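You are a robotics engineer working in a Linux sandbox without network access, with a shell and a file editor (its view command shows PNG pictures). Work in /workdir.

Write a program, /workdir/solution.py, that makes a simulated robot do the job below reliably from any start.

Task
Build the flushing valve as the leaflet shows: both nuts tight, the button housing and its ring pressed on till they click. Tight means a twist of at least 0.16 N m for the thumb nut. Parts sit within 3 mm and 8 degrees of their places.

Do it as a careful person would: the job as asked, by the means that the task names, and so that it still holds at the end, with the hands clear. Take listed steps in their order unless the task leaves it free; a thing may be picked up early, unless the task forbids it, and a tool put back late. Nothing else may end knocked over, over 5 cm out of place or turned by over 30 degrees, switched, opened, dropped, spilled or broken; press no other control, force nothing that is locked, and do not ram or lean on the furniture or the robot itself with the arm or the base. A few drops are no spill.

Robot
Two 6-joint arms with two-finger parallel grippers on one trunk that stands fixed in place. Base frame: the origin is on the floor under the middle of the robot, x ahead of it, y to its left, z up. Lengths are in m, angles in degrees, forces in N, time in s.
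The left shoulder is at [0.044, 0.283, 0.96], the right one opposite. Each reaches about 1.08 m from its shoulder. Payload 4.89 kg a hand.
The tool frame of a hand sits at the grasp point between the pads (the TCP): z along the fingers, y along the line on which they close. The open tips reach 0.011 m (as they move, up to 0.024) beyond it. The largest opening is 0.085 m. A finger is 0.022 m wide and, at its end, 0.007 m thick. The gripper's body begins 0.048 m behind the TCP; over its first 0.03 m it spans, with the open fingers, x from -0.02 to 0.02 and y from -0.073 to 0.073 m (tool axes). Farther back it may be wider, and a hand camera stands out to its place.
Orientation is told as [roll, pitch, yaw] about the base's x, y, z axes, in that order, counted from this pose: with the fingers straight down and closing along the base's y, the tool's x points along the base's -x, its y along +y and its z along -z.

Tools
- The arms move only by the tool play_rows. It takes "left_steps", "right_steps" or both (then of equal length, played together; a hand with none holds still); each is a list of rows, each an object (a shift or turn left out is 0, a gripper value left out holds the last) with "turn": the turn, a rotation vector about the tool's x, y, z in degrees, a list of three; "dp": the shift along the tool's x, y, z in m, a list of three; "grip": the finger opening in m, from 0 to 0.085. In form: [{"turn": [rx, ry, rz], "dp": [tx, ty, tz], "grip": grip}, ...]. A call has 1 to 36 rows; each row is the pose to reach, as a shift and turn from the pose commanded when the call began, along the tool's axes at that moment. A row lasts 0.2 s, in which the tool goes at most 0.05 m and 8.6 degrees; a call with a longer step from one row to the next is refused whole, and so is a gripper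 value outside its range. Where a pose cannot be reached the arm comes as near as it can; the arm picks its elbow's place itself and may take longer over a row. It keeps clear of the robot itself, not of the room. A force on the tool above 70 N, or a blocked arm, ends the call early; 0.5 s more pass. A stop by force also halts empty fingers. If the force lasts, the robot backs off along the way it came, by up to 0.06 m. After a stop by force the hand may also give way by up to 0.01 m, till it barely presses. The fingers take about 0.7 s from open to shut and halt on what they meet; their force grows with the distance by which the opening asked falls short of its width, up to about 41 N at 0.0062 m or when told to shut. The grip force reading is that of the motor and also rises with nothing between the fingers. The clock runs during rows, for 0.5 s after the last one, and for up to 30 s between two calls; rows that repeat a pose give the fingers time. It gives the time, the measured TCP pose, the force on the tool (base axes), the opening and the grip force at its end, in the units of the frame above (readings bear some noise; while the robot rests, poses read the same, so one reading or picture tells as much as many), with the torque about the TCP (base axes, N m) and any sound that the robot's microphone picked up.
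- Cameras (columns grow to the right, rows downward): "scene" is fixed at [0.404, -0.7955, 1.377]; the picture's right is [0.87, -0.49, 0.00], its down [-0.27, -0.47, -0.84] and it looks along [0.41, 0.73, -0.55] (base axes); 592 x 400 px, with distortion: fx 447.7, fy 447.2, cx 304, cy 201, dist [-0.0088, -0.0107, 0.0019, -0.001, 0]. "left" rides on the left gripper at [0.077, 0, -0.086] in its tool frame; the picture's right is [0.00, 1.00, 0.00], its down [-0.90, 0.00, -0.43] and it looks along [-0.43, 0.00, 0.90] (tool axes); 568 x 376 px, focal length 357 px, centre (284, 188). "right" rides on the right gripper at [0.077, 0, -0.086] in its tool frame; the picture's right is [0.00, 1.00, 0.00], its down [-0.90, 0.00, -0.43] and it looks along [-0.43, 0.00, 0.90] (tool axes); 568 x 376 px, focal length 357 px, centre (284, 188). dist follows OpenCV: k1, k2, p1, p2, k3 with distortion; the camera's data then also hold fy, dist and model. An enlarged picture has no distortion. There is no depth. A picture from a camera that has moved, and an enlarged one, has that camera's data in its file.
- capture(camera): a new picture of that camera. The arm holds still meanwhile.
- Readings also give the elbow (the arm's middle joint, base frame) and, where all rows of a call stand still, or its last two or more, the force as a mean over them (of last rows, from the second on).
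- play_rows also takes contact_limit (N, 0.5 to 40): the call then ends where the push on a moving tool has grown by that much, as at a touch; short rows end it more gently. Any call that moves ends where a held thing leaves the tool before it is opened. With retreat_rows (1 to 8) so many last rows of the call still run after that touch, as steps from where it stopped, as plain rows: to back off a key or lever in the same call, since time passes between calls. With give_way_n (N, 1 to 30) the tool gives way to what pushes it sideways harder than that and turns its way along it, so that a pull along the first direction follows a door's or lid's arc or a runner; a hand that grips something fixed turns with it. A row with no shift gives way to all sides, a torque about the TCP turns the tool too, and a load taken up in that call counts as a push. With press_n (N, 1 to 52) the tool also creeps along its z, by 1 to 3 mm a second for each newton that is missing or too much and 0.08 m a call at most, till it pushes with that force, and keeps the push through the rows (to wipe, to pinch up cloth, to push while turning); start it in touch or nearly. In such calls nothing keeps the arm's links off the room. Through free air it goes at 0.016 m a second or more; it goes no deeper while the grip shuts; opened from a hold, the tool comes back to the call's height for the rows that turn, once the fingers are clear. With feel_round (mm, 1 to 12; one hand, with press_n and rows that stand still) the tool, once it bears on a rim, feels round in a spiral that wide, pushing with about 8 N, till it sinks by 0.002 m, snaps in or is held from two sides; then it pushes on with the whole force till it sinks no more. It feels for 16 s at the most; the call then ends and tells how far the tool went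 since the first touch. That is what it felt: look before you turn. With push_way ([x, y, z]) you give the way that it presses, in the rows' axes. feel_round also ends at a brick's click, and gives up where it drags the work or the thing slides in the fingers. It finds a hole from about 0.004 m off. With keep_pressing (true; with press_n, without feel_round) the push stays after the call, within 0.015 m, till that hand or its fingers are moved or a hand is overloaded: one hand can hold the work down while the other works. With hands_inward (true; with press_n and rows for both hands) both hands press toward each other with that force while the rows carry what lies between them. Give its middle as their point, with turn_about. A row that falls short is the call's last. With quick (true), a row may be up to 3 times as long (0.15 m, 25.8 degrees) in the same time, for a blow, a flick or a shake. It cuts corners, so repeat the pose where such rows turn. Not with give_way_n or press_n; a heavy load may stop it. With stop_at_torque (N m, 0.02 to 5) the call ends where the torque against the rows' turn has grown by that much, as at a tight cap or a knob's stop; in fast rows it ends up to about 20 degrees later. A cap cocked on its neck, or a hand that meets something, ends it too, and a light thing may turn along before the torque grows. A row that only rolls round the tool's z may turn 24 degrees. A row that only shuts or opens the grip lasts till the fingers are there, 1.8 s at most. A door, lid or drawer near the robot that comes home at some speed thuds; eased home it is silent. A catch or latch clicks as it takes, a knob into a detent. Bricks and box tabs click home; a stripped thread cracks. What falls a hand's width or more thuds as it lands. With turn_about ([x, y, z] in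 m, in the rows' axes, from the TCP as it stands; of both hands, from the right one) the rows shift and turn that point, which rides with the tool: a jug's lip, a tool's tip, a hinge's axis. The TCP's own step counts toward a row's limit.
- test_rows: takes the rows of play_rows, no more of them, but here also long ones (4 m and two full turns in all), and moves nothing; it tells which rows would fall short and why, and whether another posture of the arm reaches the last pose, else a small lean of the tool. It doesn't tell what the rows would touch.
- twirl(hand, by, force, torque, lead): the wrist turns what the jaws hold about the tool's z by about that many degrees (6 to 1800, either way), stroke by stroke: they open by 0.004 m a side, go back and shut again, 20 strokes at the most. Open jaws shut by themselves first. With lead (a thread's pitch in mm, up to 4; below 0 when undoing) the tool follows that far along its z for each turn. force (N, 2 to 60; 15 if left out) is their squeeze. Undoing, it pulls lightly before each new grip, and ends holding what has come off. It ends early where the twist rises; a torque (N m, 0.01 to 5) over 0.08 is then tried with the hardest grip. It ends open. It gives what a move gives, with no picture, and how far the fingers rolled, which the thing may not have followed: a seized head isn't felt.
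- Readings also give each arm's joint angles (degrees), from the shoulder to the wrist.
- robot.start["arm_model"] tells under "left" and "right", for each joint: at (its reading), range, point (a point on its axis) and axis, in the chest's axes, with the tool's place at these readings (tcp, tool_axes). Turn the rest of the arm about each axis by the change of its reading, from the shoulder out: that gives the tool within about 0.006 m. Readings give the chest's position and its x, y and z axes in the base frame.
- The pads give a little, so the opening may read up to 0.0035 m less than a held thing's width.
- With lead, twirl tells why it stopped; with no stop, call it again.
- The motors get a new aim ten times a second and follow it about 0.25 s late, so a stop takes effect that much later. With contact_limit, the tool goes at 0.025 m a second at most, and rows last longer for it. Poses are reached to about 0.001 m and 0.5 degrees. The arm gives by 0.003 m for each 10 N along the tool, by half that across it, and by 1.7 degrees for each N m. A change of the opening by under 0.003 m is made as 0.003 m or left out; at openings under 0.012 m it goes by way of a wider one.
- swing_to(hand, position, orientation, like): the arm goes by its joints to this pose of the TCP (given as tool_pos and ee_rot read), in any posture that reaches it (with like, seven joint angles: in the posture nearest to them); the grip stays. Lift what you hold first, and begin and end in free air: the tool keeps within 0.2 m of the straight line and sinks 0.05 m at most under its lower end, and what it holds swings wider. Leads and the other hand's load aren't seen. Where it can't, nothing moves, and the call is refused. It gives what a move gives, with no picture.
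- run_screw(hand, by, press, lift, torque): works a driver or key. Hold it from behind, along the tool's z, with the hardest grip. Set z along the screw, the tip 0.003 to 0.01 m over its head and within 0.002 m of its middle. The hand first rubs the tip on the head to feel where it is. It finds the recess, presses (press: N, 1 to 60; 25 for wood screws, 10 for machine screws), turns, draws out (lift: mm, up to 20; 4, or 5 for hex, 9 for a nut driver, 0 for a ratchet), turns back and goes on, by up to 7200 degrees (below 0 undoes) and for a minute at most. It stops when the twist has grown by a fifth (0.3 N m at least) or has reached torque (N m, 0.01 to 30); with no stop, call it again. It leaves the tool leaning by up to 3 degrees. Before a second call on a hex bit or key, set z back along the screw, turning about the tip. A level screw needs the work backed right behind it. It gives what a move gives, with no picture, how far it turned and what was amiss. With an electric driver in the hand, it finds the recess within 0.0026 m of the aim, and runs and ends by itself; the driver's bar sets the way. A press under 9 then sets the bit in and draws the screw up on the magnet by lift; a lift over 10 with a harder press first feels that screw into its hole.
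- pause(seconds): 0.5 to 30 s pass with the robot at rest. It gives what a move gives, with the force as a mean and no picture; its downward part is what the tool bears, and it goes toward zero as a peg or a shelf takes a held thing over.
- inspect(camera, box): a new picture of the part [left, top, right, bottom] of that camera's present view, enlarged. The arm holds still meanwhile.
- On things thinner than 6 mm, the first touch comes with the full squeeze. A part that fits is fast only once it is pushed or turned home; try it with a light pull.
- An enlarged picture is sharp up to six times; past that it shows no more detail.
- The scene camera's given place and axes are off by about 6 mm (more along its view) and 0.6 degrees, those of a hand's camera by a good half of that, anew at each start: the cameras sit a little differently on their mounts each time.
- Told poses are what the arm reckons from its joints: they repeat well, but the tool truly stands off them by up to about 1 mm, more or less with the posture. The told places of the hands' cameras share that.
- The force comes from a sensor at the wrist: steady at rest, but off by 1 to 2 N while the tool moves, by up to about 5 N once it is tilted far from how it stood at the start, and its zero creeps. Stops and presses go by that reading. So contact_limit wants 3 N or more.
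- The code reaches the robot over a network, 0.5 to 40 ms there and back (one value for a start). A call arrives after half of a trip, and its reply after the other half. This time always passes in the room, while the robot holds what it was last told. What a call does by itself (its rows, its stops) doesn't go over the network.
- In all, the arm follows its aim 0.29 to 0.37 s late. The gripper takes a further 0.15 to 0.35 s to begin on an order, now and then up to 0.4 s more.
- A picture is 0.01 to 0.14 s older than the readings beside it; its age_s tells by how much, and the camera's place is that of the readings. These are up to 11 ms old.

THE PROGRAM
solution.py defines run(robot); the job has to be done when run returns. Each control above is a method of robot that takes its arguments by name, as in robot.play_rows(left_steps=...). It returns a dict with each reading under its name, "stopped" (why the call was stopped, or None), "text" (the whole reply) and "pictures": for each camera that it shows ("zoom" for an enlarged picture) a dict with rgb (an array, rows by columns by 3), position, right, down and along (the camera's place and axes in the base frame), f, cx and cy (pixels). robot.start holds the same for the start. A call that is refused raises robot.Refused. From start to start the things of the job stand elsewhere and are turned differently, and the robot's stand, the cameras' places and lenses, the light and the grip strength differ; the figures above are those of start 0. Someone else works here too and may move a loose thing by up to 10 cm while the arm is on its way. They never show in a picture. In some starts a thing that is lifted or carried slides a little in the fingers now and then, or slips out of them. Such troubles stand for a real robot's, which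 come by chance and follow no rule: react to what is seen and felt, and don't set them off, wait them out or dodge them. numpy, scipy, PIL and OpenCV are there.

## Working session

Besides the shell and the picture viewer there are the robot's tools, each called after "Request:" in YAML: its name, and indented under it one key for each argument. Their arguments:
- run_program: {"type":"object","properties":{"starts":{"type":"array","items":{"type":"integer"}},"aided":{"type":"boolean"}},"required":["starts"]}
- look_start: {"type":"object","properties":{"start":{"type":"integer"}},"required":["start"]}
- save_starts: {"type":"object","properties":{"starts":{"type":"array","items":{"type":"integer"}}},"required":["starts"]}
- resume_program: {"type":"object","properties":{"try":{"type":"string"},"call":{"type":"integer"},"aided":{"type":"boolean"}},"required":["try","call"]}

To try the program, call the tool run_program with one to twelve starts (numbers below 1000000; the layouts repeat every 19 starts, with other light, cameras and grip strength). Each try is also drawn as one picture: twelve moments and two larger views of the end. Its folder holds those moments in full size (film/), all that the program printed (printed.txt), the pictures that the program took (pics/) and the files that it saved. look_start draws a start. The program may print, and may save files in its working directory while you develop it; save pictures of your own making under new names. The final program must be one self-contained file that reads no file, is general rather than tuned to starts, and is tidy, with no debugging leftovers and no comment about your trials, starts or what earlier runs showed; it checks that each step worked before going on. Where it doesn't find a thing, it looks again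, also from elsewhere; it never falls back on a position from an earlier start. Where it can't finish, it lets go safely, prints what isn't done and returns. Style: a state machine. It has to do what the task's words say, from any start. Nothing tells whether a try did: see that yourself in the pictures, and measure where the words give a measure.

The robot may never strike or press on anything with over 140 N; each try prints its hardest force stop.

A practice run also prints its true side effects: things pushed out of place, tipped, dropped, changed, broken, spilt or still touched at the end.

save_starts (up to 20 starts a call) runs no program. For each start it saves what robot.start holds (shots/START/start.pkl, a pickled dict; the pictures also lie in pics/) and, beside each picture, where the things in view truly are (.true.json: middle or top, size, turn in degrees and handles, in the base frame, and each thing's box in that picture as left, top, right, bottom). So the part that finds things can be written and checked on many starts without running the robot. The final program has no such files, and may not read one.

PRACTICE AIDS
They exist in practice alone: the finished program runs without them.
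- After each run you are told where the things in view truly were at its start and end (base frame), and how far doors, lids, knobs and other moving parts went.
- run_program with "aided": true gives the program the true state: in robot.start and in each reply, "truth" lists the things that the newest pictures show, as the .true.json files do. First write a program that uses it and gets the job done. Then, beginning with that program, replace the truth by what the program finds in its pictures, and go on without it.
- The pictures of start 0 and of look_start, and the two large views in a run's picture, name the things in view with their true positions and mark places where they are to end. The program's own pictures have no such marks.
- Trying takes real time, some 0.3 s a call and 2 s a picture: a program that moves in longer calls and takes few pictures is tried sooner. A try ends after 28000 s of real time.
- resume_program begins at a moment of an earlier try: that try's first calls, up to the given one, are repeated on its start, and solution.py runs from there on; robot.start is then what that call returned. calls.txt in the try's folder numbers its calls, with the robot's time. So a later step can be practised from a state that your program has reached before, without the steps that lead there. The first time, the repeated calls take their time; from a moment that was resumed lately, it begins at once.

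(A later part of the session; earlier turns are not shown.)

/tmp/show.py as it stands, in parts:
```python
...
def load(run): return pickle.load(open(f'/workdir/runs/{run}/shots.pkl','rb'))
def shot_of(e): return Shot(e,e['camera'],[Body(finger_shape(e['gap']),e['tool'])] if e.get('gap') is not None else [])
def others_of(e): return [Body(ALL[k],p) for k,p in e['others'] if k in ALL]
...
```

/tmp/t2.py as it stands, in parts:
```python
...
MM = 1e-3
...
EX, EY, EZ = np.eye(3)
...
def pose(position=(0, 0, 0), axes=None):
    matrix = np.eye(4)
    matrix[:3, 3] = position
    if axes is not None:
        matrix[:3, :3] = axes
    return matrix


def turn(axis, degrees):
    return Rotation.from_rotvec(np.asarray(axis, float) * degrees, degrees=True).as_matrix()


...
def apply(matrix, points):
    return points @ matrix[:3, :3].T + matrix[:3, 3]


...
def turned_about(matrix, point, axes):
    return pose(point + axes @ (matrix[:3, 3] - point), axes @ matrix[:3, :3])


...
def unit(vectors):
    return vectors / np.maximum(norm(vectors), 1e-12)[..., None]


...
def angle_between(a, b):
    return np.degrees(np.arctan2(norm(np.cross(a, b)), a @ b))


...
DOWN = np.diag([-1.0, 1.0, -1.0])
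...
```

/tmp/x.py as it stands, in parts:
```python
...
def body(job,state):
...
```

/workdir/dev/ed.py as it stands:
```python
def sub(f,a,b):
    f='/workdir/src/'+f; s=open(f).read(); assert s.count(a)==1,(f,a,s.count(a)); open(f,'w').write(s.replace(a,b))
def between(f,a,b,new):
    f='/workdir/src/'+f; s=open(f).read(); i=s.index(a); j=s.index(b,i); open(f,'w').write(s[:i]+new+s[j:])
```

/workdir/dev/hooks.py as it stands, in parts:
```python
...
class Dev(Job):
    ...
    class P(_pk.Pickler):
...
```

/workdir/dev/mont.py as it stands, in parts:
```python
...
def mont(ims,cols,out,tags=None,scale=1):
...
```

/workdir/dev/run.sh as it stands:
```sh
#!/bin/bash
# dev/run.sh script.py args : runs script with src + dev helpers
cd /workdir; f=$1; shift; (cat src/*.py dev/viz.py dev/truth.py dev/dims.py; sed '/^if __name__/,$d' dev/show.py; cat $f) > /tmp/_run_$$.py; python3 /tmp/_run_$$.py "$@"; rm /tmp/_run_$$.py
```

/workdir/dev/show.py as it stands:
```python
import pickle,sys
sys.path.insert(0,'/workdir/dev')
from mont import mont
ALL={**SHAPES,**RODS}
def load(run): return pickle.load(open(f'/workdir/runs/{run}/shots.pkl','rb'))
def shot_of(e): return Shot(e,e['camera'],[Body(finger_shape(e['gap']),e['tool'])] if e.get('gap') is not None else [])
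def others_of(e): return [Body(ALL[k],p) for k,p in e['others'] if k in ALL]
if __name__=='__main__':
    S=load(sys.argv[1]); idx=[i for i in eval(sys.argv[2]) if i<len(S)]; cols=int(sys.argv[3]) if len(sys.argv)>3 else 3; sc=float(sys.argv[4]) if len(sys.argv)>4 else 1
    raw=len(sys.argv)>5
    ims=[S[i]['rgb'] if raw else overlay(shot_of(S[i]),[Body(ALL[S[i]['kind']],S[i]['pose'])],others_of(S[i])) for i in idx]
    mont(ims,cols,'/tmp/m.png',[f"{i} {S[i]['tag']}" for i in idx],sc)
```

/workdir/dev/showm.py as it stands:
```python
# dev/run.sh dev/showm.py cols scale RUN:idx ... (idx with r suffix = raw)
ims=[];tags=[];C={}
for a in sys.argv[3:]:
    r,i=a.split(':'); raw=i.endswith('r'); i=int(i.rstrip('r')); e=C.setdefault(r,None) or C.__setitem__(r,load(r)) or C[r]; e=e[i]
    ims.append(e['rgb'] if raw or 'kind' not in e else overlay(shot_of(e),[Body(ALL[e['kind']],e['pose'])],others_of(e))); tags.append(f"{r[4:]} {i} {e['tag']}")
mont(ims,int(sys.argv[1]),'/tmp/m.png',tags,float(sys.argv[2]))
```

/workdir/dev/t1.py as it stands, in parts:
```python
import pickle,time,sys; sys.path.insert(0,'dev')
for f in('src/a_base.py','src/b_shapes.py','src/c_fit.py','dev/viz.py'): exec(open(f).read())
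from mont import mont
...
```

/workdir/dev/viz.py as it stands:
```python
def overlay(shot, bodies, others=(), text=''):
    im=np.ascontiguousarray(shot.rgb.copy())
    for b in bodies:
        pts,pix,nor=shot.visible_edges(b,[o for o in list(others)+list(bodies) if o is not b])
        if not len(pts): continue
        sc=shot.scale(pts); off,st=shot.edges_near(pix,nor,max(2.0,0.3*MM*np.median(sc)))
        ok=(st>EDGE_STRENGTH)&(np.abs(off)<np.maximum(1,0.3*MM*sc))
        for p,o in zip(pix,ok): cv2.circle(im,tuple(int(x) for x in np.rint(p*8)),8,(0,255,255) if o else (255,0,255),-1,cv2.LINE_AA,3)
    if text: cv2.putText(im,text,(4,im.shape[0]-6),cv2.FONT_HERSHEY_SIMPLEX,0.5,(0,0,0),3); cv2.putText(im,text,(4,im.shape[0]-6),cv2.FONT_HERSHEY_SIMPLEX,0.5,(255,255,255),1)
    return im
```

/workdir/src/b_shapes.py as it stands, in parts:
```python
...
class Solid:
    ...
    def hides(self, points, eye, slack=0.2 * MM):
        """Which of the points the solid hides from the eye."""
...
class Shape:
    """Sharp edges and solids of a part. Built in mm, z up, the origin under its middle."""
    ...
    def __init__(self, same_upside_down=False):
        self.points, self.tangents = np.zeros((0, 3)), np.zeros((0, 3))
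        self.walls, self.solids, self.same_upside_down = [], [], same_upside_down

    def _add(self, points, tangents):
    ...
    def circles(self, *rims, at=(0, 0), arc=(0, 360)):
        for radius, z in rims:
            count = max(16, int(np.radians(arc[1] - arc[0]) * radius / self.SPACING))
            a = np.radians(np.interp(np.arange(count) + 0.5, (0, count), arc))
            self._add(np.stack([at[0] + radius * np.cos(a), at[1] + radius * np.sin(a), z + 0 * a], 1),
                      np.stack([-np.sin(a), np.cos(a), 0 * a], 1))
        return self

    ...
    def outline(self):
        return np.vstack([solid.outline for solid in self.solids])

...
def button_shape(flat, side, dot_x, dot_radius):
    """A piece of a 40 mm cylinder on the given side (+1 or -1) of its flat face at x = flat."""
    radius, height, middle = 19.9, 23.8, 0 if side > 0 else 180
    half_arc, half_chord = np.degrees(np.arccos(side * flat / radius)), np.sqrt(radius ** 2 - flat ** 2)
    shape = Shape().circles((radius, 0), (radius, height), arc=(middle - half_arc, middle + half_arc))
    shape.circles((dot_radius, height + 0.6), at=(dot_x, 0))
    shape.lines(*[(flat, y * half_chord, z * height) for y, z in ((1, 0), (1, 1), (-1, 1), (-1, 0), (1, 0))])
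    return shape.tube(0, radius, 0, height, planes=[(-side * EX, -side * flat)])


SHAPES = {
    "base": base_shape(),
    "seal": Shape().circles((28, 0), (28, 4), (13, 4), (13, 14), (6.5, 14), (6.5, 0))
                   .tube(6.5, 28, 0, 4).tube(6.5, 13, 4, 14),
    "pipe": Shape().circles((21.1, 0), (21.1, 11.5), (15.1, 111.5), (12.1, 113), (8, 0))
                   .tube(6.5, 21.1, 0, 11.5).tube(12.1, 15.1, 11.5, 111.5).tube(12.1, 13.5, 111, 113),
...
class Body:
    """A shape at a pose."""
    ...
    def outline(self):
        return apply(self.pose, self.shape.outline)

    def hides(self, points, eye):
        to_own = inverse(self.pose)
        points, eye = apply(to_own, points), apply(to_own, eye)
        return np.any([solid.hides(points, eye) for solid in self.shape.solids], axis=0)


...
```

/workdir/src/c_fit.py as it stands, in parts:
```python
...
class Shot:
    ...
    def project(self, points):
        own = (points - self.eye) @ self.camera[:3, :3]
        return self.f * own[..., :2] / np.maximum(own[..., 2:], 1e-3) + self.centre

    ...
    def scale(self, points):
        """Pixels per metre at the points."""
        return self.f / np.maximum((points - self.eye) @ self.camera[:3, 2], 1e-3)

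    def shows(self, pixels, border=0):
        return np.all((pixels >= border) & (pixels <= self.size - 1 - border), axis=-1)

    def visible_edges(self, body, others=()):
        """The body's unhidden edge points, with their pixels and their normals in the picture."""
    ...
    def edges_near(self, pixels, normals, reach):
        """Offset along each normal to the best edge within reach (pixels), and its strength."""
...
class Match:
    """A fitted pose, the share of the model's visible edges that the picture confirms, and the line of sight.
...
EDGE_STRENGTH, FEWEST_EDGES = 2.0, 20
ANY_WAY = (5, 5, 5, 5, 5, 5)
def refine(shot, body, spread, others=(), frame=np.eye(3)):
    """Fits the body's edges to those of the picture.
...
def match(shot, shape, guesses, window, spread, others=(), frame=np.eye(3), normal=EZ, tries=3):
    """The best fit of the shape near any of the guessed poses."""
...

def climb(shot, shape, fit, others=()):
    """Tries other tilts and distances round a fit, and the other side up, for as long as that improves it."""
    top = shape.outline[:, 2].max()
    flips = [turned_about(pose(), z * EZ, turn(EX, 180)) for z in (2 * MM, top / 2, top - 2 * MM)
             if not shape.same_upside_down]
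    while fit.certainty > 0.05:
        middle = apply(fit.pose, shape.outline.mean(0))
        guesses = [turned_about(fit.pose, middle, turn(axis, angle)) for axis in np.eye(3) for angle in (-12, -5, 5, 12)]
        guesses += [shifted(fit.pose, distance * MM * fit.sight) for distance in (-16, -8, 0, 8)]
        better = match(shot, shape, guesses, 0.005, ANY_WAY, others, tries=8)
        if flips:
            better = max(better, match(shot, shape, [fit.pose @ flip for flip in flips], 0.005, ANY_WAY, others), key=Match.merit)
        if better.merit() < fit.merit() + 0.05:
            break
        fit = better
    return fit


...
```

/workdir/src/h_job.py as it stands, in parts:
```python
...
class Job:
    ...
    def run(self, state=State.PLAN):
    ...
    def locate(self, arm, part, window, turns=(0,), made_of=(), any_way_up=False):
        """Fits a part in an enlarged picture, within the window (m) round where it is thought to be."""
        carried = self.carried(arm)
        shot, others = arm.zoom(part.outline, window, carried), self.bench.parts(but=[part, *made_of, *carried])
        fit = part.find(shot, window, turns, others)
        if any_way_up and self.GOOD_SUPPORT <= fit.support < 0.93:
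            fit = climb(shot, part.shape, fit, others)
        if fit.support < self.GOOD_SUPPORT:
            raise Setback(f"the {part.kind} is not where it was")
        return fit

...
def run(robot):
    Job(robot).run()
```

View /tmp/m.png

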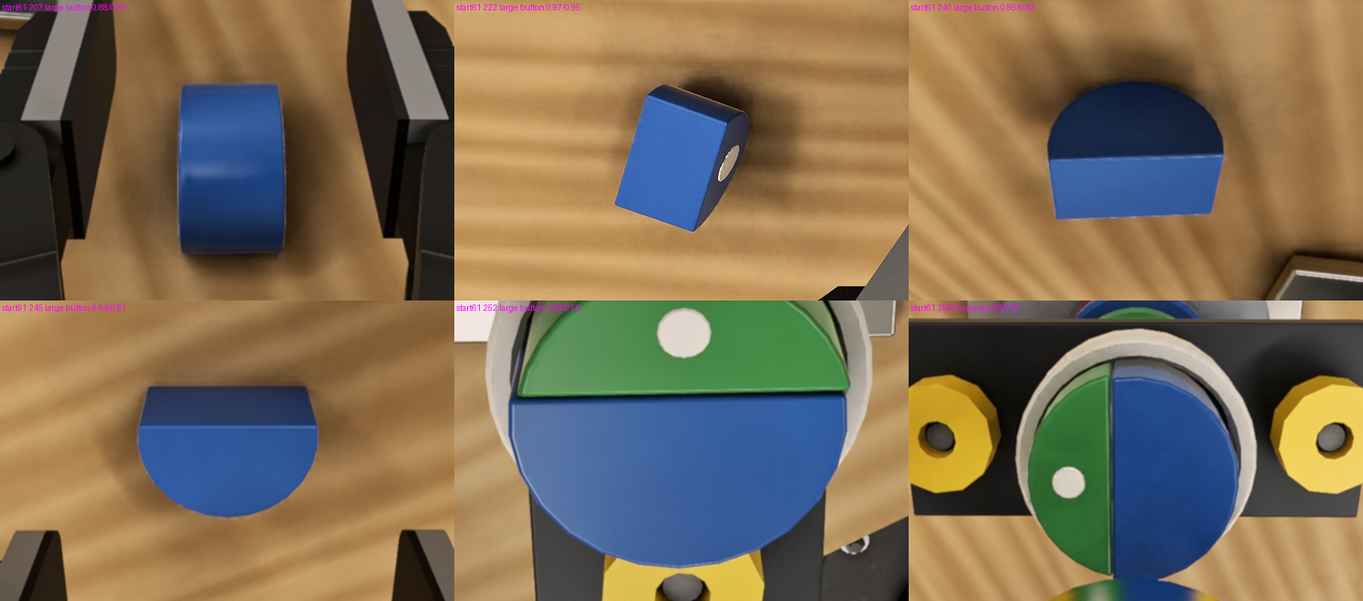

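```bash
cd /workdir
cat > /tmp/e.py <<'E'
from ed import *
sub('b_shapes.py','''        self.walls, self.solids, self.same_upside_down = [], [], same_upside_down
''','''        self.walls, self.solids, self.same_upside_down, self.dot = [], [], same_upside_down, None
''')
sub('b_shapes.py','''    shape = Shape().circles((radius, 0), (radius, height), arc=(middle - half_arc, middle + half_arc))
    shape.circles((dot_radius, height + 0.6), at=(dot_x, 0))
''','''    shape = Shape(same_upside_down=True).circles((radius, 0), (radius, height), arc=(middle - half_arc, middle + half_arc))
    shape.circles((dot_radius, height + 0.6), at=(dot_x, 0))
    shape.dot = np.array([(dot_x + x, y, height + 0.6) for x, y in product(range(-3, 4), repeat=2)]) * MM
''')
sub('c_fit.py','''def climb(shot, shape, fit, others=()):
    """Tries other tilts and distances round a fit, and the other side up, for as long as that improves it."""
    top = shape.outline[:, 2].max()
    flips = [turned_about(pose(), z * EZ, turn(EX, 180)) for z in (2 * MM, top / 2, top - 2 * MM)
             if not shape.same_upside_down]
    while fit.certainty > 0.05:
''','''def flip(height):
    """The change of a part's pose that turns it over about this height on it."""
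    return turned_about(pose(), height * EZ, turn(EX, 180))


def with_dot_on_top(shot, shape, fit, others):
    """A button's ends differ only by the white dot: turns the fit over if the end that is in sight says so."""
    facing = 0 if shape.dot is None or fit.sight is None else -fit.sight @ fit.pose[:3, 2]
    if abs(facing) < 0.2:
        return fit
    turned_over = fit.pose @ flip(shape.outline[:, 2].max() / 2)
    spots = apply(fit.pose if facing > 0 else turned_over, shape.dot)
    pixels = np.rint(shot.project(spots)).astype(int)
    if not shot.shows(pixels).all() or any(body.hides(spots, shot.eye).any() for body in [*others, *shot.blockers]):
        return fit
    colours = shot.rgb[pixels[:, 1], pixels[:, 0]]
    has_dot = (colours.min(1) > 0.68 * colours.max(1)).mean() > 0.2
    return fit if has_dot == (facing > 0) else refine(shot, Body(shape, turned_over), ANY_WAY, others)


def climb(shot, shape, fit, others=(), enough=1.0):
    """Tries other tilts and distances round a fit, and the other side up, for as long as that improves it."""
    top = shape.outline[:, 2].max()
    flips = [] if shape.same_upside_down else [flip(height) for height in (2 * MM, top / 2, top - 2 * MM)]
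    fit = with_dot_on_top(shot, shape, fit, others)
    while fit.certainty > 0.05 and fit.support < enough:
''')
sub('c_fit.py','''        better = match(shot, shape, guesses, 0.005, ANY_WAY, others, tries=8)
        if flips:
            better = max(better, match(shot, shape, [fit.pose @ flip for flip in flips], 0.005, ANY_WAY, others), key=Match.merit)
''','''        better = with_dot_on_top(shot, shape, match(shot, shape, guesses, 0.005, ANY_WAY, others, tries=8), others)
        if flips:
            better = max(better, match(shot, shape, [fit.pose @ over for over in flips], 0.005, ANY_WAY, others), key=Match.merit)
''')
sub('h_job.py','''        if any_way_up and self.GOOD_SUPPORT <= fit.support < 0.93:
            fit = climb(shot, part.shape, fit, others)
''','''        if any_way_up and fit.support >= self.GOOD_SUPPORT:
            fit = climb(shot, part.shape, fit, others, enough=0.93)
''')
E
PYTHONPATH=dev python3 /tmp/e.py
cat > /tmp/a.py <<'E'
# paleness at the dot's place on the end that is in sight, over all good button fits
import glob,os
rows=[]
for d in sorted(glob.glob('/workdir/runs/0[23]*')):
    r=os.path.basename(d)
    if not os.path.exists(d+'/shots.pkl') or r<'030': continue
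    S=load(r)
    for n,e in enumerate(S):
        if 'button' not in e['kind'] or e['support']<0.75: continue
        s=shot_of(e); sh=SHAPES[e['kind']]; P=e['pose']; sight=unit(apply(P,sh.outline.mean(0))-s.eye); facing=-sight@P[:3,2]
        if abs(facing)<0.2: continue
        spots=apply(P if facing>0 else P@flip(0.0119),sh.dot); px=np.rint(s.project(spots)).astype(int)
        if not s.shows(px).all() or any(b.hides(spots,s.eye).any() for b in others_of(e)+s.blockers): continue
        c=s.rgb[px[:,1],px[:,0]].astype(float); q=c.min(1)/np.maximum(c.max(1),1)
        rows.append((np.percentile(q,80),r,n,e['kind'],round(facing,2),round(e['support'],2)))
rows.sort(); print(len(rows)); print(np.histogram([r[0] for r in rows],np.arange(0,1.01,.05))[0])
for r in rows:
    if 0.42<r[0]<0.78: print(r)
E
dev/run.sh /tmp/a.py
cat > dev/ends.py <<'E'
# montage of the last ring pictures of a batch: dev/run.sh dev/ends.py PREFIX...
import glob,os
ims=[];tags=[]
for p in sys.argv[1:]:
    for d in sorted(glob.glob(f'/workdir/runs/{p}*')):
        r=os.path.basename(d)
        if not os.path.exists(d+'/shots.pkl'): continue
        S=load(r); e=[e for e in S if e['kind']=='housing']
        if e and 'Not done' not in open(d+'/printed.txt').read(): ims.append(e[-1]['rgb']); tags.append(r)
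mont(ims,6 if len(ims)>12 else 4,'/tmp/m.png',tags,0.4 if len(ims)>12 else 0.55)
E
dev/run.sh dev/ends.py 033 037 038 039
```

```text
Traceback (most recent call last):
  File "/tmp/_run_11528.py", line 2055, in <module>
    if 'button' not in e['kind'] or e['support']<0.75: continue
                       ~^^^^^^^^
KeyError: 'kind'
```

View /tmp/m.png

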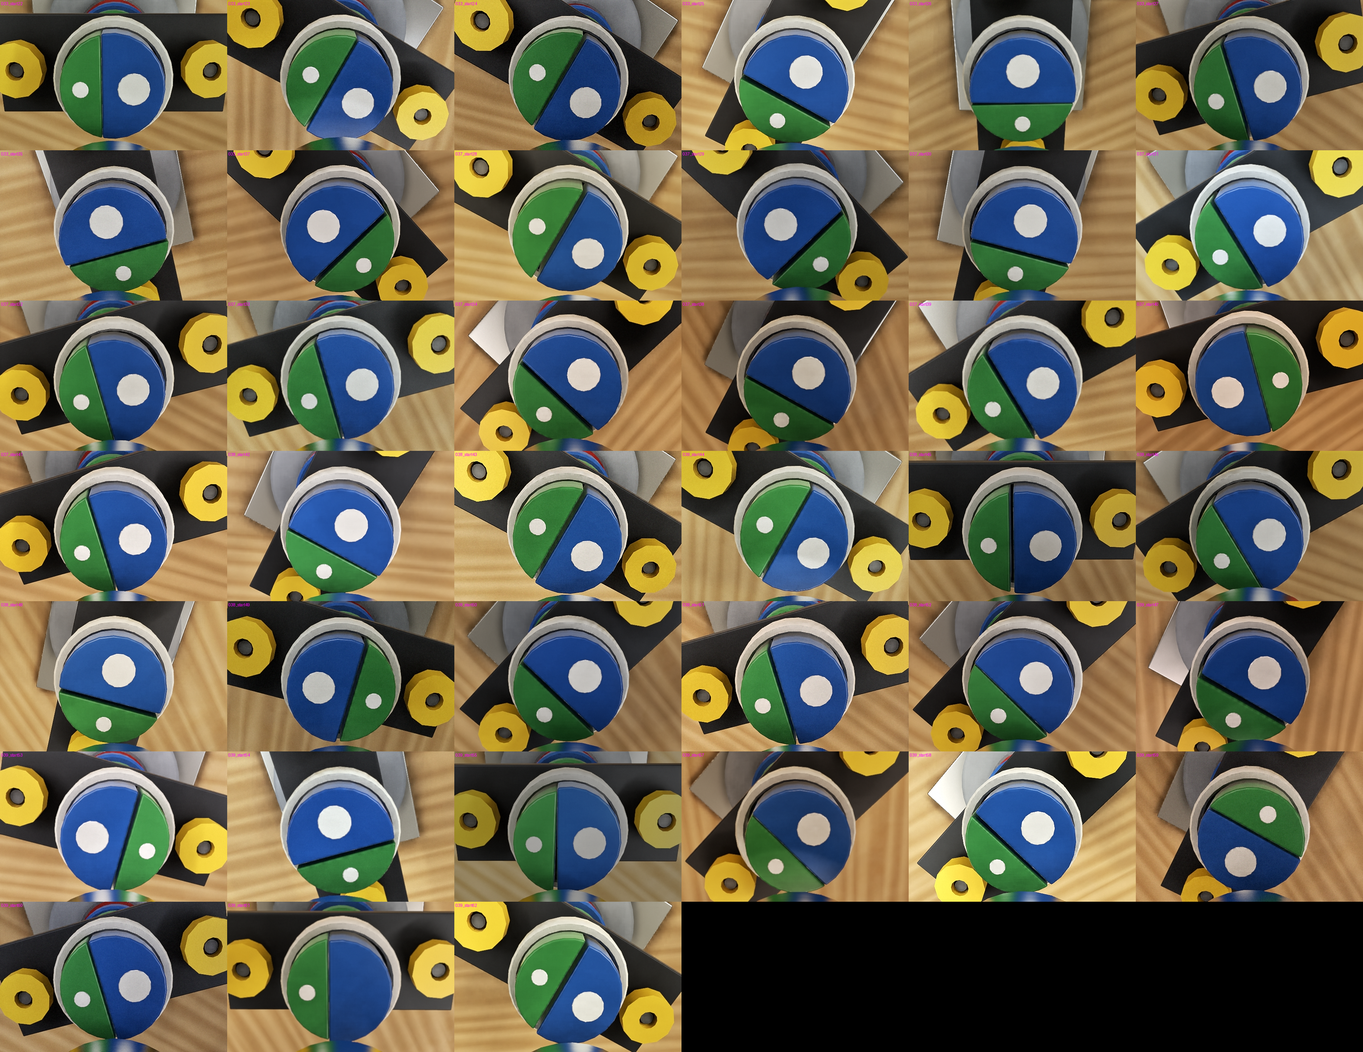

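```bash
cd /workdir && sed -i "s/if 'button' not in e\['kind'\]/if 'button' not in e.get('kind','')/" /tmp/a.py && dev/run.sh /tmp/a.py
```

```text
706
[  0   0   0   0   0   0   9   2   0   1   1   4   0   1  10  21  29 132
 186 310]
(np.float64(0.46498435054773085), '039_start61', 247, 'large button', np.float64(0.84), np.float64(0.78))
(np.float64(0.547945205479452), '037_start38', 237, 'large button', np.float64(0.94), np.float64(0.99))
(np.float64(0.552077773541746), '037_start33', 84, 'small button', np.float64(-0.94), np.float64(0.85))
(np.float64(0.5522635330379503), '037_start33', 82, 'small button', np.float64(-0.94), np.float64(0.8))
(np.float64(0.5523898239753309), '037_start33', 86, 'small button', np.float64(-0.94), np.float64(0.85))
(np.float64(0.5523898239753309), '037_start33', 87, 'small button', np.float64(0.94), np.float64(0.78))
(np.float64(0.6818181818181818), '037_start38', 236, 'large button', np.float64(0.78), np.float64(0.97))
(np.float64(0.713655462184874), '037_start38', 218, 'large button', np.float64(-0.56), np.float64(0.88))
(np.float64(0.7142857142857143), '037_start38', 217, 'large button', np.float64(0.55), np.float64(0.94))
(np.float64(0.7142857142857143), '037_start38', 220, 'large button', np.float64(-0.55), np.float64(0.95))
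(np.float64(0.7147252747252747), '037_start38', 219, 'large button', np.float64(0.55), np.float64(0.94))
(np.float64(0.715350926445817), '037_start38', 214, 'large button', np.float64(0.56), np.float64(0.89))
(np.float64(0.7158354568620313), '037_start40', 60, 'large button', np.float64(0.83), np.float64(0.97))
(np.float64(0.7188570227965122), '039_start61', 222, 'large button', np.float64(-0.26), np.float64(0.97))
(np.float64(0.7188570227965122), '039_start61', 225, 'large button', np.float64(-0.26), np.float64(0.97))
(np.float64(0.7196741854636591), '039_start61', 226, 'large button', np.float64(0.26), np.float64(0.84))
(np.float64(0.749079754601227), '039_start57', 147, 'small button', np.float64(0.81), np.float64(0.95))
(np.float64(0.7545299339858866), '039_start57', 155, 'large button', np.float64(0.81), np.float64(0.97))
(np.float64(0.7552194978710909), '037_start38', 208, 'large button', np.float64(-0.92), np.float64(0.86))
(np.float64(0.7557723577235772), '037_start40', 181, 'small button', np.float64(0.83), np.float64(0.94))
(np.float64(0.7572268907563025), '037_start38', 207, 'large button', np.float64(-0.91), np.float64(0.89))
(np.float64(0.7603478260869565), '037_start34', 155, 'small button', np.float64(0.83), np.float64(0.99))
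(np.float64(0.762642516957714), '037_start40', 189, 'large button', np.float64(0.83), np.float64(1.0))
(np.float64(0.7690130624092888), '039_start57', 154, 'large button', np.float64(0.83), np.float64(1.0))
(np.float64(0.7748522439436254), '037_start40', 180, 'small button', np.float64(0.83), np.float64(1.0))
(np.float64(0.7777777777777778), '037_start41', 150, 'small button', np.float64(0.82), np.float64(0.97))
(np.float64(0.7780303030303031), '037_start40', 190, 'large button', np.float64(0.84), np.float64(1.0))
```

```bash
cd /workdir && python3 - <<'E'
s=open('/tmp/a.py').read()
s=s.replace("""        c=s.rgb[px[:,1],px[:,0]].astype(float); q=c.min(1)/np.maximum(c.max(1),1)
        rows.append((np.percentile(q,80),""","""        Q=P if facing>0 else P@flip(0.0119)
        side=np.rint(s.project(apply(Q,np.vstack([sh.dot+0.01*EY,sh.dot-0.01*EY])))).astype(int)
        if not s.shows(side).all(): continue
        q=s.rgb[px[:,1],px[:,0],0]/max(1,np.median(s.rgb[side[:,1],side[:,0],0]))
        rows.append((round(float(np.percentile(q,80)),2),""").replace("np.arange(0,1.01,.05)","np.arange(0,6,.25)").replace("0.42<r[0]<0.78","r[0]<2.2").replace("print(r)","print(*r)")
open('/tmp/a.py','w').write(s)
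E
dev/run.sh /tmp/a.py; dev/run.sh dev/showm.py 3 0.6 037_start38:237r 037_start38:236r 037_start33:84r
```

```text
703
[ 0  0  0  1 32 14 10 19 15 29 31 39 47 57 47 45 44 42 52 34 21 26 27]
0.98 037_start38 183 large button -0.33 0.98
1.0 039_start61 243 large button 0.97 0.8
1.0 039_start61 244 large button 0.97 0.8
1.0 039_start61 245 large button 0.9 0.84
1.01 037_start33 82 small button -0.94 0.8
1.01 037_start33 84 small button -0.94 0.85
1.01 039_start61 251 large button 0.9 0.76
1.02 037_start33 86 small button -0.94 0.85
1.02 037_start33 87 small button 0.94 0.78
1.02 037_start38 176 large button -0.32 0.94
1.02 039_start61 242 large button 0.94 0.81
1.03 033_start37 279 large button -0.88 0.8
1.03 037_start38 182 large button 0.32 0.82
1.03 039_start61 246 large button 0.83 0.84
1.04 033_start37 281 large button -0.89 0.81
1.05 037_start38 181 large button -0.33 0.97
1.05 037_start38 184 large button 0.33 0.83
1.05 039_start61 185 large button 0.64 0.78
1.07 039_start61 184 large button -0.65 0.92
1.07 039_start61 240 large button 0.77 0.85
1.07 039_start61 247 large button 0.84 0.78
1.08 039_start61 178 large button -0.64 0.93
1.09 039_start61 241 large button 0.95 0.84
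1.12 037_start30 135 small button 0.8 0.98
1.13 033_start37 278 large button -0.91 0.76
1.14 039_start61 214 large button -0.83 0.99
1.14 039_start61 216 large button -0.83 0.99
1.14 039_start61 217 large button 0.83 0.82
1.17 037_start30 133 small button 0.81 0.86
1.23 037_start36 204 large button -0.85 0.76
1.23 039_start55 320 large button 0.81 0.98
1.24 037_start36 205 large button -0.85 0.78
1.24 037_start36 207 large button -0.85 0.77
1.33 038_start51 154 small button 0.81 0.91
1.33 039_start62 177 large button 0.82 1.0
1.35 037_start38 207 large button -0.91 0.89
1.36 037_start38 208 large button -0.92 0.86
1.36 039_start54 142 small button 0.79 0.93
1.37 037_start31 146 small button 0.82 0.9
1.38 038_start49 132 small button 0.8 0.98
1.42 038_start50 131 small button 0.8 0.93
1.42 038_start51 52 large button 0.81 0.92
1.44 037_start34 164 large button 0.79 0.93
1.48 037_start36 217 large button -0.87 0.87
1.48 037_start36 219 large button -0.87 0.84
1.48 038_start43 139 large button 0.8 1.0
1.49 039_start53 146 small button 0.83 0.94
1.52 037_start36 216 large button -0.87 0.84
1.55 037_start34 162 large button 0.8 0.92
1.58 037_start30 140 small button 0.88 0.99
1.61 038_start51 50 large button 0.89 1.0
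1.61 039_start55 324 large button 0.89 0.95
1.64 033_start35 126 small button 0.8 0.94
1.69 038_start43 138 large button 0.87 0.96
1.7 033_start24 150 large button 0.82 0.99
1.71 038_start51 51 large button 0.83 1.0
1.74 033_start37 84 small button 0.84 0.97
1.78 037_start32 45 large button 0.81 1.0
1.79 037_start36 192 small button 0.82 0.98
1.79 037_start36 214 large button -0.9 0.8
1.8 038_start51 159 small button 0.89 1.0
1.83 033_start35 131 large button 0.89 0.95
1.83 039_start53 145 small button 0.92 0.94
1.83 039_start54 147 small button 0.87 1.0
1.85 037_start34 169 large button 0.87 1.0
1.85 038_start51 53 large button 0.88 1.0
1.85 039_start58 134 small button 0.81 0.99
1.86 033_start35 130 small button 0.88 1.0
1.88 039_start55 313 small button 0.83 0.96
1.89 037_start41 150 small button 0.82 0.97
1.9 039_start54 148 large button 0.88 0.94
1.91 039_start62 176 large button 0.9 0.95
1.93 038_start49 137 small button 0.88 1.0
1.94 037_start39 154 small button 0.83 0.98
1.95 037_start32 143 large button 0.81 1.0
1.97 037_start32 137 small button 0.8 0.97
2.0 038_start45 223 large button 0.82 0.96
2.0 039_start60 355 small button 0.82 1.0
2.02 037_start34 155 small button 0.83 0.99
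2.02 039_start56 123 small button 0.84 0.97
2.03 037_start32 43 large button 0.91 1.0
2.04 037_start30 142 large button 0.81 0.96
2.07 033_start27 18 small button 0.93 1.0
2.09 037_start32 44 large button 0.81 1.0
2.12 038_start46 25 small button 0.93 1.0
2.12 038_start48 144 small button 0.8 0.95
2.16 037_start31 151 small button 0.89 0.98
2.17 033_start22 135 small button 0.84 0.99
```

View /tmp/m.png

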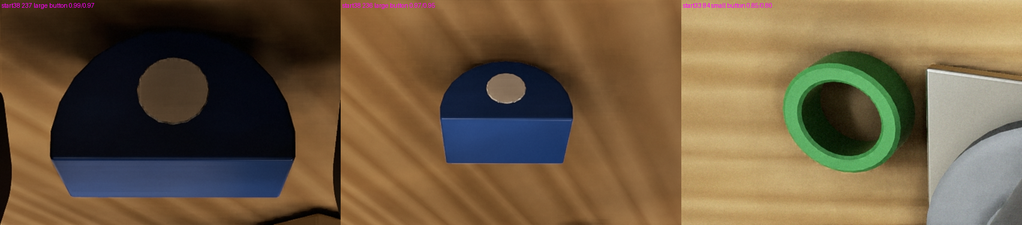

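```bash
cd /workdir && python3 - <<'E'
s=open('/tmp/a.py').read()
s=s.replace("""        q=s.rgb[px[:,1],px[:,0],0]/max(1,np.median(s.rgb[side[:,1],side[:,0],0]))
        rows.append((round(float(np.percentile(q,80)),2),""","""        c=s.rgb[px[:,1],px[:,0]].astype(float); q=c[:,0]/np.maximum(c[:,1:].max(1),1)
        c=s.rgb[side[:,1],side[:,0]].astype(float); q2=np.median(c[:,0]/np.maximum(c[:,1:].max(1),1)); F.append((round(q2,2),round(np.percentile(q,80),2),r,n))
        rows.append((round(float(np.percentile(q,80)),2),""").replace("np.arange(0,6,.25)","np.arange(0,1.6,.05)").replace("r[0]<2.2","0.45<r[0]<0.88").replace("rows=[]","rows=[];F=[]")
s+="\nF.sort(); print(np.histogram([f[0] for f in F],np.arange(0,1.05,.05))[0]); print(*F[-12:],sep='\\n')"
open('/tmp/a.py','w').write(s)
E
dev/run.sh /tmp/a.py; dev/run.sh dev/showm.py 3 0.6 037_start30:135r 039_start55:320r 039_start62:177r
```

```text
703
[  0   0   0   0   0   0   9   1   1   1   0   0   0   0   0   0   5   0
  10  62 424 141  32  13   0   3   1   0   0   0   0]
0.46 039_start61 247 large button 0.84 0.78
0.81 037_start38 182 large button 0.32 0.82
0.82 037_start38 176 large button -0.32 0.94
0.83 037_start38 181 large button -0.33 0.97
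0.83 037_start38 184 large button 0.33 0.83
0.84 037_start38 183 large button -0.33 0.98
[  0   0   0   0   9 104 132  37  43 119 122  61  10   9  11   9  16   3
   3   0]
(np.float64(1.03), np.float64(1.03), '037_start36', 204)
(np.float64(1.03), np.float64(1.03), '037_start36', 205)
(np.float64(1.03), np.float64(1.03), '037_start36', 207)
(np.float64(1.03), np.float64(1.03), '037_start36', 214)
(np.float64(1.03), np.float64(1.03), '039_start61', 214)
(np.float64(1.03), np.float64(1.03), '039_start61', 216)
(np.float64(1.03), np.float64(1.03), '039_start61', 217)
(np.float64(1.04), np.float64(1.05), '033_start37', 278)
(np.float64(1.04), np.float64(1.05), '033_start37', 279)
(np.float64(1.04), np.float64(1.05), '033_start37', 281)
(np.float64(1.12), np.float64(1.13), '037_start38', 207)
(np.float64(1.12), np.float64(1.14), '037_start38', 208)
```

View /tmp/m.png

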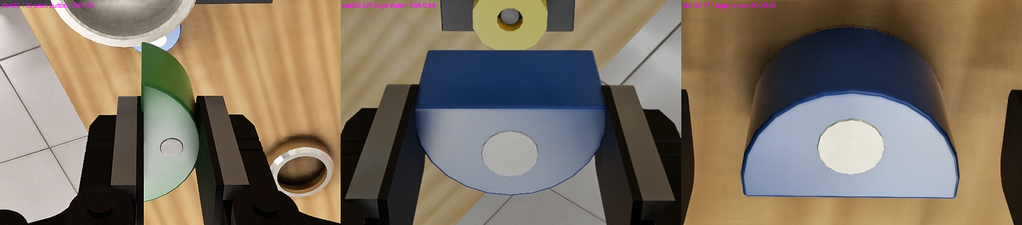

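```bash
cd /workdir && cat > /tmp/e.py <<'E'
from ed import *
sub('b_shapes.py','''    shape.dot = np.array([(dot_x + x, y, height + 0.6) for x, y in product(range(-3, 4), repeat=2)]) * MM
''','''    shape.dot = Shape().circles((dot_radius, height + 0.6), at=(dot_x, 0))
''')
sub('c_fit.py','''    spots = apply(fit.pose if facing > 0 else turned_over, shape.dot)
    pixels = np.rint(shot.project(spots)).astype(int)
    if not shot.shows(pixels).all() or any(body.hides(spots, shot.eye).any() for body in [*others, *shot.blockers]):
        return fit
    colours = shot.rgb[pixels[:, 1], pixels[:, 0]]
    has_dot = (colours.min(1) > 0.68 * colours.max(1)).mean() > 0.2
    return''','''    points, pixels, normals = shot.visible_edges(Body(shape.dot, fit.pose if facing > 0 else turned_over), others)
    if len(points) < 0.6 * len(shape.dot.points):
        return fit
    _, strengths = shot.edges_near(pixels, normals, max(2.0, 1.2 * MM * shot.scale(points[0])))
    has_dot = np.median(strengths) > EDGE_STRENGTH
    return''')
E
PYTHONPATH=dev python3 /tmp/e.py
cat > /tmp/a.py <<'E'
import glob,os
rows=[]
for d in sorted(glob.glob('/workdir/runs/03*')):
    r=os.path.basename(d)
    if not os.path.exists(d+'/shots.pkl'): continue
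    S=load(r)
    for n,e in enumerate(S):
        if 'button' not in e.get('kind','') or e['support']<0.75: continue
        s=shot_of(e); sh=SHAPES[e['kind']]; P=e['pose']; sight=unit(apply(P,sh.outline.mean(0))-s.eye); facing=-sight@P[:3,2]
        if abs(facing)<0.2: continue
        pts,px,nr=s.visible_edges(Body(sh.dot,P if facing>0 else P@flip(0.0119)),others_of(e))
        if len(pts)<0.6*len(sh.dot.points): continue
        _,st=s.edges_near(px,nr,max(2,1.2*MM*s.scale(pts[0])))
        rows.append((round(float(np.median(st)),1),r,n,e['kind'],round(facing,2),round(e['support'],2)))
rows.sort(); print(len(rows))
for r in rows:
    if r[0]<9: print(*r)
E
dev/run.sh /tmp/a.py;  dev/run.sh dev/showm.py 4 0.6 039_start61:214r 037_start36:204r 033_start37:279r 037_start38:183r
```

```text
707
0.4 039_start61 242 large button 0.94 0.81
0.4 039_start61 245 large button 0.9 0.84
0.4 039_start61 251 large button 0.9 0.76
0.5 039_start61 243 large button 0.97 0.8
0.5 039_start61 244 large button 0.97 0.8
0.5 039_start61 247 large button 0.84 0.78
0.6 039_start61 246 large button 0.83 0.84
0.8 039_start61 240 large button 0.77 0.85
1.0 039_start61 241 large button 0.95 0.84
1.1 039_start61 178 large button -0.64 0.93
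1.1 039_start61 185 large button 0.64 0.78
1.3 039_start61 184 large button -0.65 0.92
1.4 037_start36 214 large button -0.9 0.8
1.4 039_start61 214 large button -0.83 0.99
1.4 039_start61 216 large button -0.83 0.99
1.4 039_start61 217 large button 0.83 0.82
1.8 033_start37 279 large button -0.88 0.8
1.8 033_start37 281 large button -0.89 0.81
1.8 037_start38 182 large button 0.32 0.82
1.9 037_start38 176 large button -0.32 0.94
1.9 037_start38 184 large button 0.33 0.83
2.0 037_start38 181 large button -0.33 0.97
2.0 037_start38 183 large button -0.33 0.98
2.2 037_start36 217 large button -0.87 0.87
2.2 037_start38 208 large button -0.92 0.86
2.3 037_start36 219 large button -0.87 0.84
2.3 037_start38 207 large button -0.91 0.89
2.4 033_start37 278 large button -0.91 0.76
2.6 037_start36 216 large button -0.87 0.84
3.0 037_start36 204 large button -0.85 0.76
3.0 037_start36 205 large button -0.85 0.78
3.0 037_start36 207 large button -0.85 0.77
5.3 037_start33 82 small button -0.94 0.8
5.4 037_start33 84 small button -0.94 0.85
5.5 037_start33 86 small button -0.94 0.85
5.7 037_start33 87 small button 0.94 0.78
```

View /tmp/m.png

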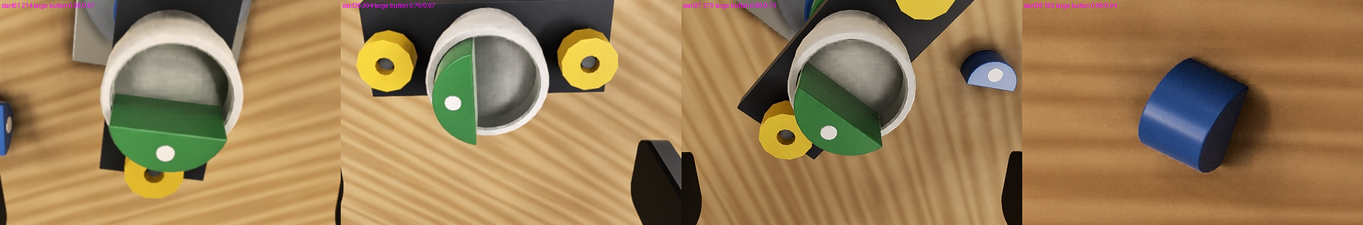

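```bash
cd /workdir && cat > /tmp/e.py <<'E'
from ed import *
sub('c_fit.py','''    has_dot = np.median(strengths) > EDGE_STRENGTH
''','''    has_dot = np.median(strengths) > 3 * EDGE_STRENGTH
''')
E
PYTHONPATH=dev python3 /tmp/e.py
cat > /tmp/a.py <<'E'
for r,n in (('039_start55',311),('039_start61',207),('039_start61',222),('039_start61',226),('039_start61',240),('039_start61',245),('037_start38',183),('037_start38',184),('037_start38',217),('037_start38',218),('037_start38',237),('037_start30',135)):
    e=load(r)[n]; s=shot_of(e); sh=SHAPES[e['kind']]; f=match(s,sh,[e['pose']],0.002,ANY_WAY,others_of(e)); g=climb(s,sh,f,others_of(e),0.93)
    print(r,n,f'{f.support:.2f}>{g.support:.2f} turned {angle_between(f.pose[:3,2],g.pose[:3,2]):.0f} facing {-g.sight@g.pose[:3,2]:.2f}')
E
dev/run.sh /tmp/a.py; dev/build.sh dev/truth.py dev/hooks.py
```

```text
039_start55 311 0.98>0.98 turned 0 facing 0.91
039_start61 207 0.88>0.88 turned 0 facing 0.01
039_start61 222 0.88>0.94 turned 179 facing 0.25
039_start61 226 0.87>0.94 turned 1 facing 0.25
039_start61 240 0.85>1.00 turned 180 facing -0.78
039_start61 245 0.83>1.00 turned 180 facing -0.91
037_start38 183 0.96>0.96 turned 0 facing -0.32
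037_start38 184 0.82>0.95 turned 180 facing -0.32
037_start38 217 0.93>0.93 turned 0 facing 0.55
037_start38 218 0.88>0.94 turned 178 facing 0.55
037_start38 237 0.99>0.99 turned 0 facing 0.94
037_start30 135 0.99>0.99 turned 0 facing 0.82
```

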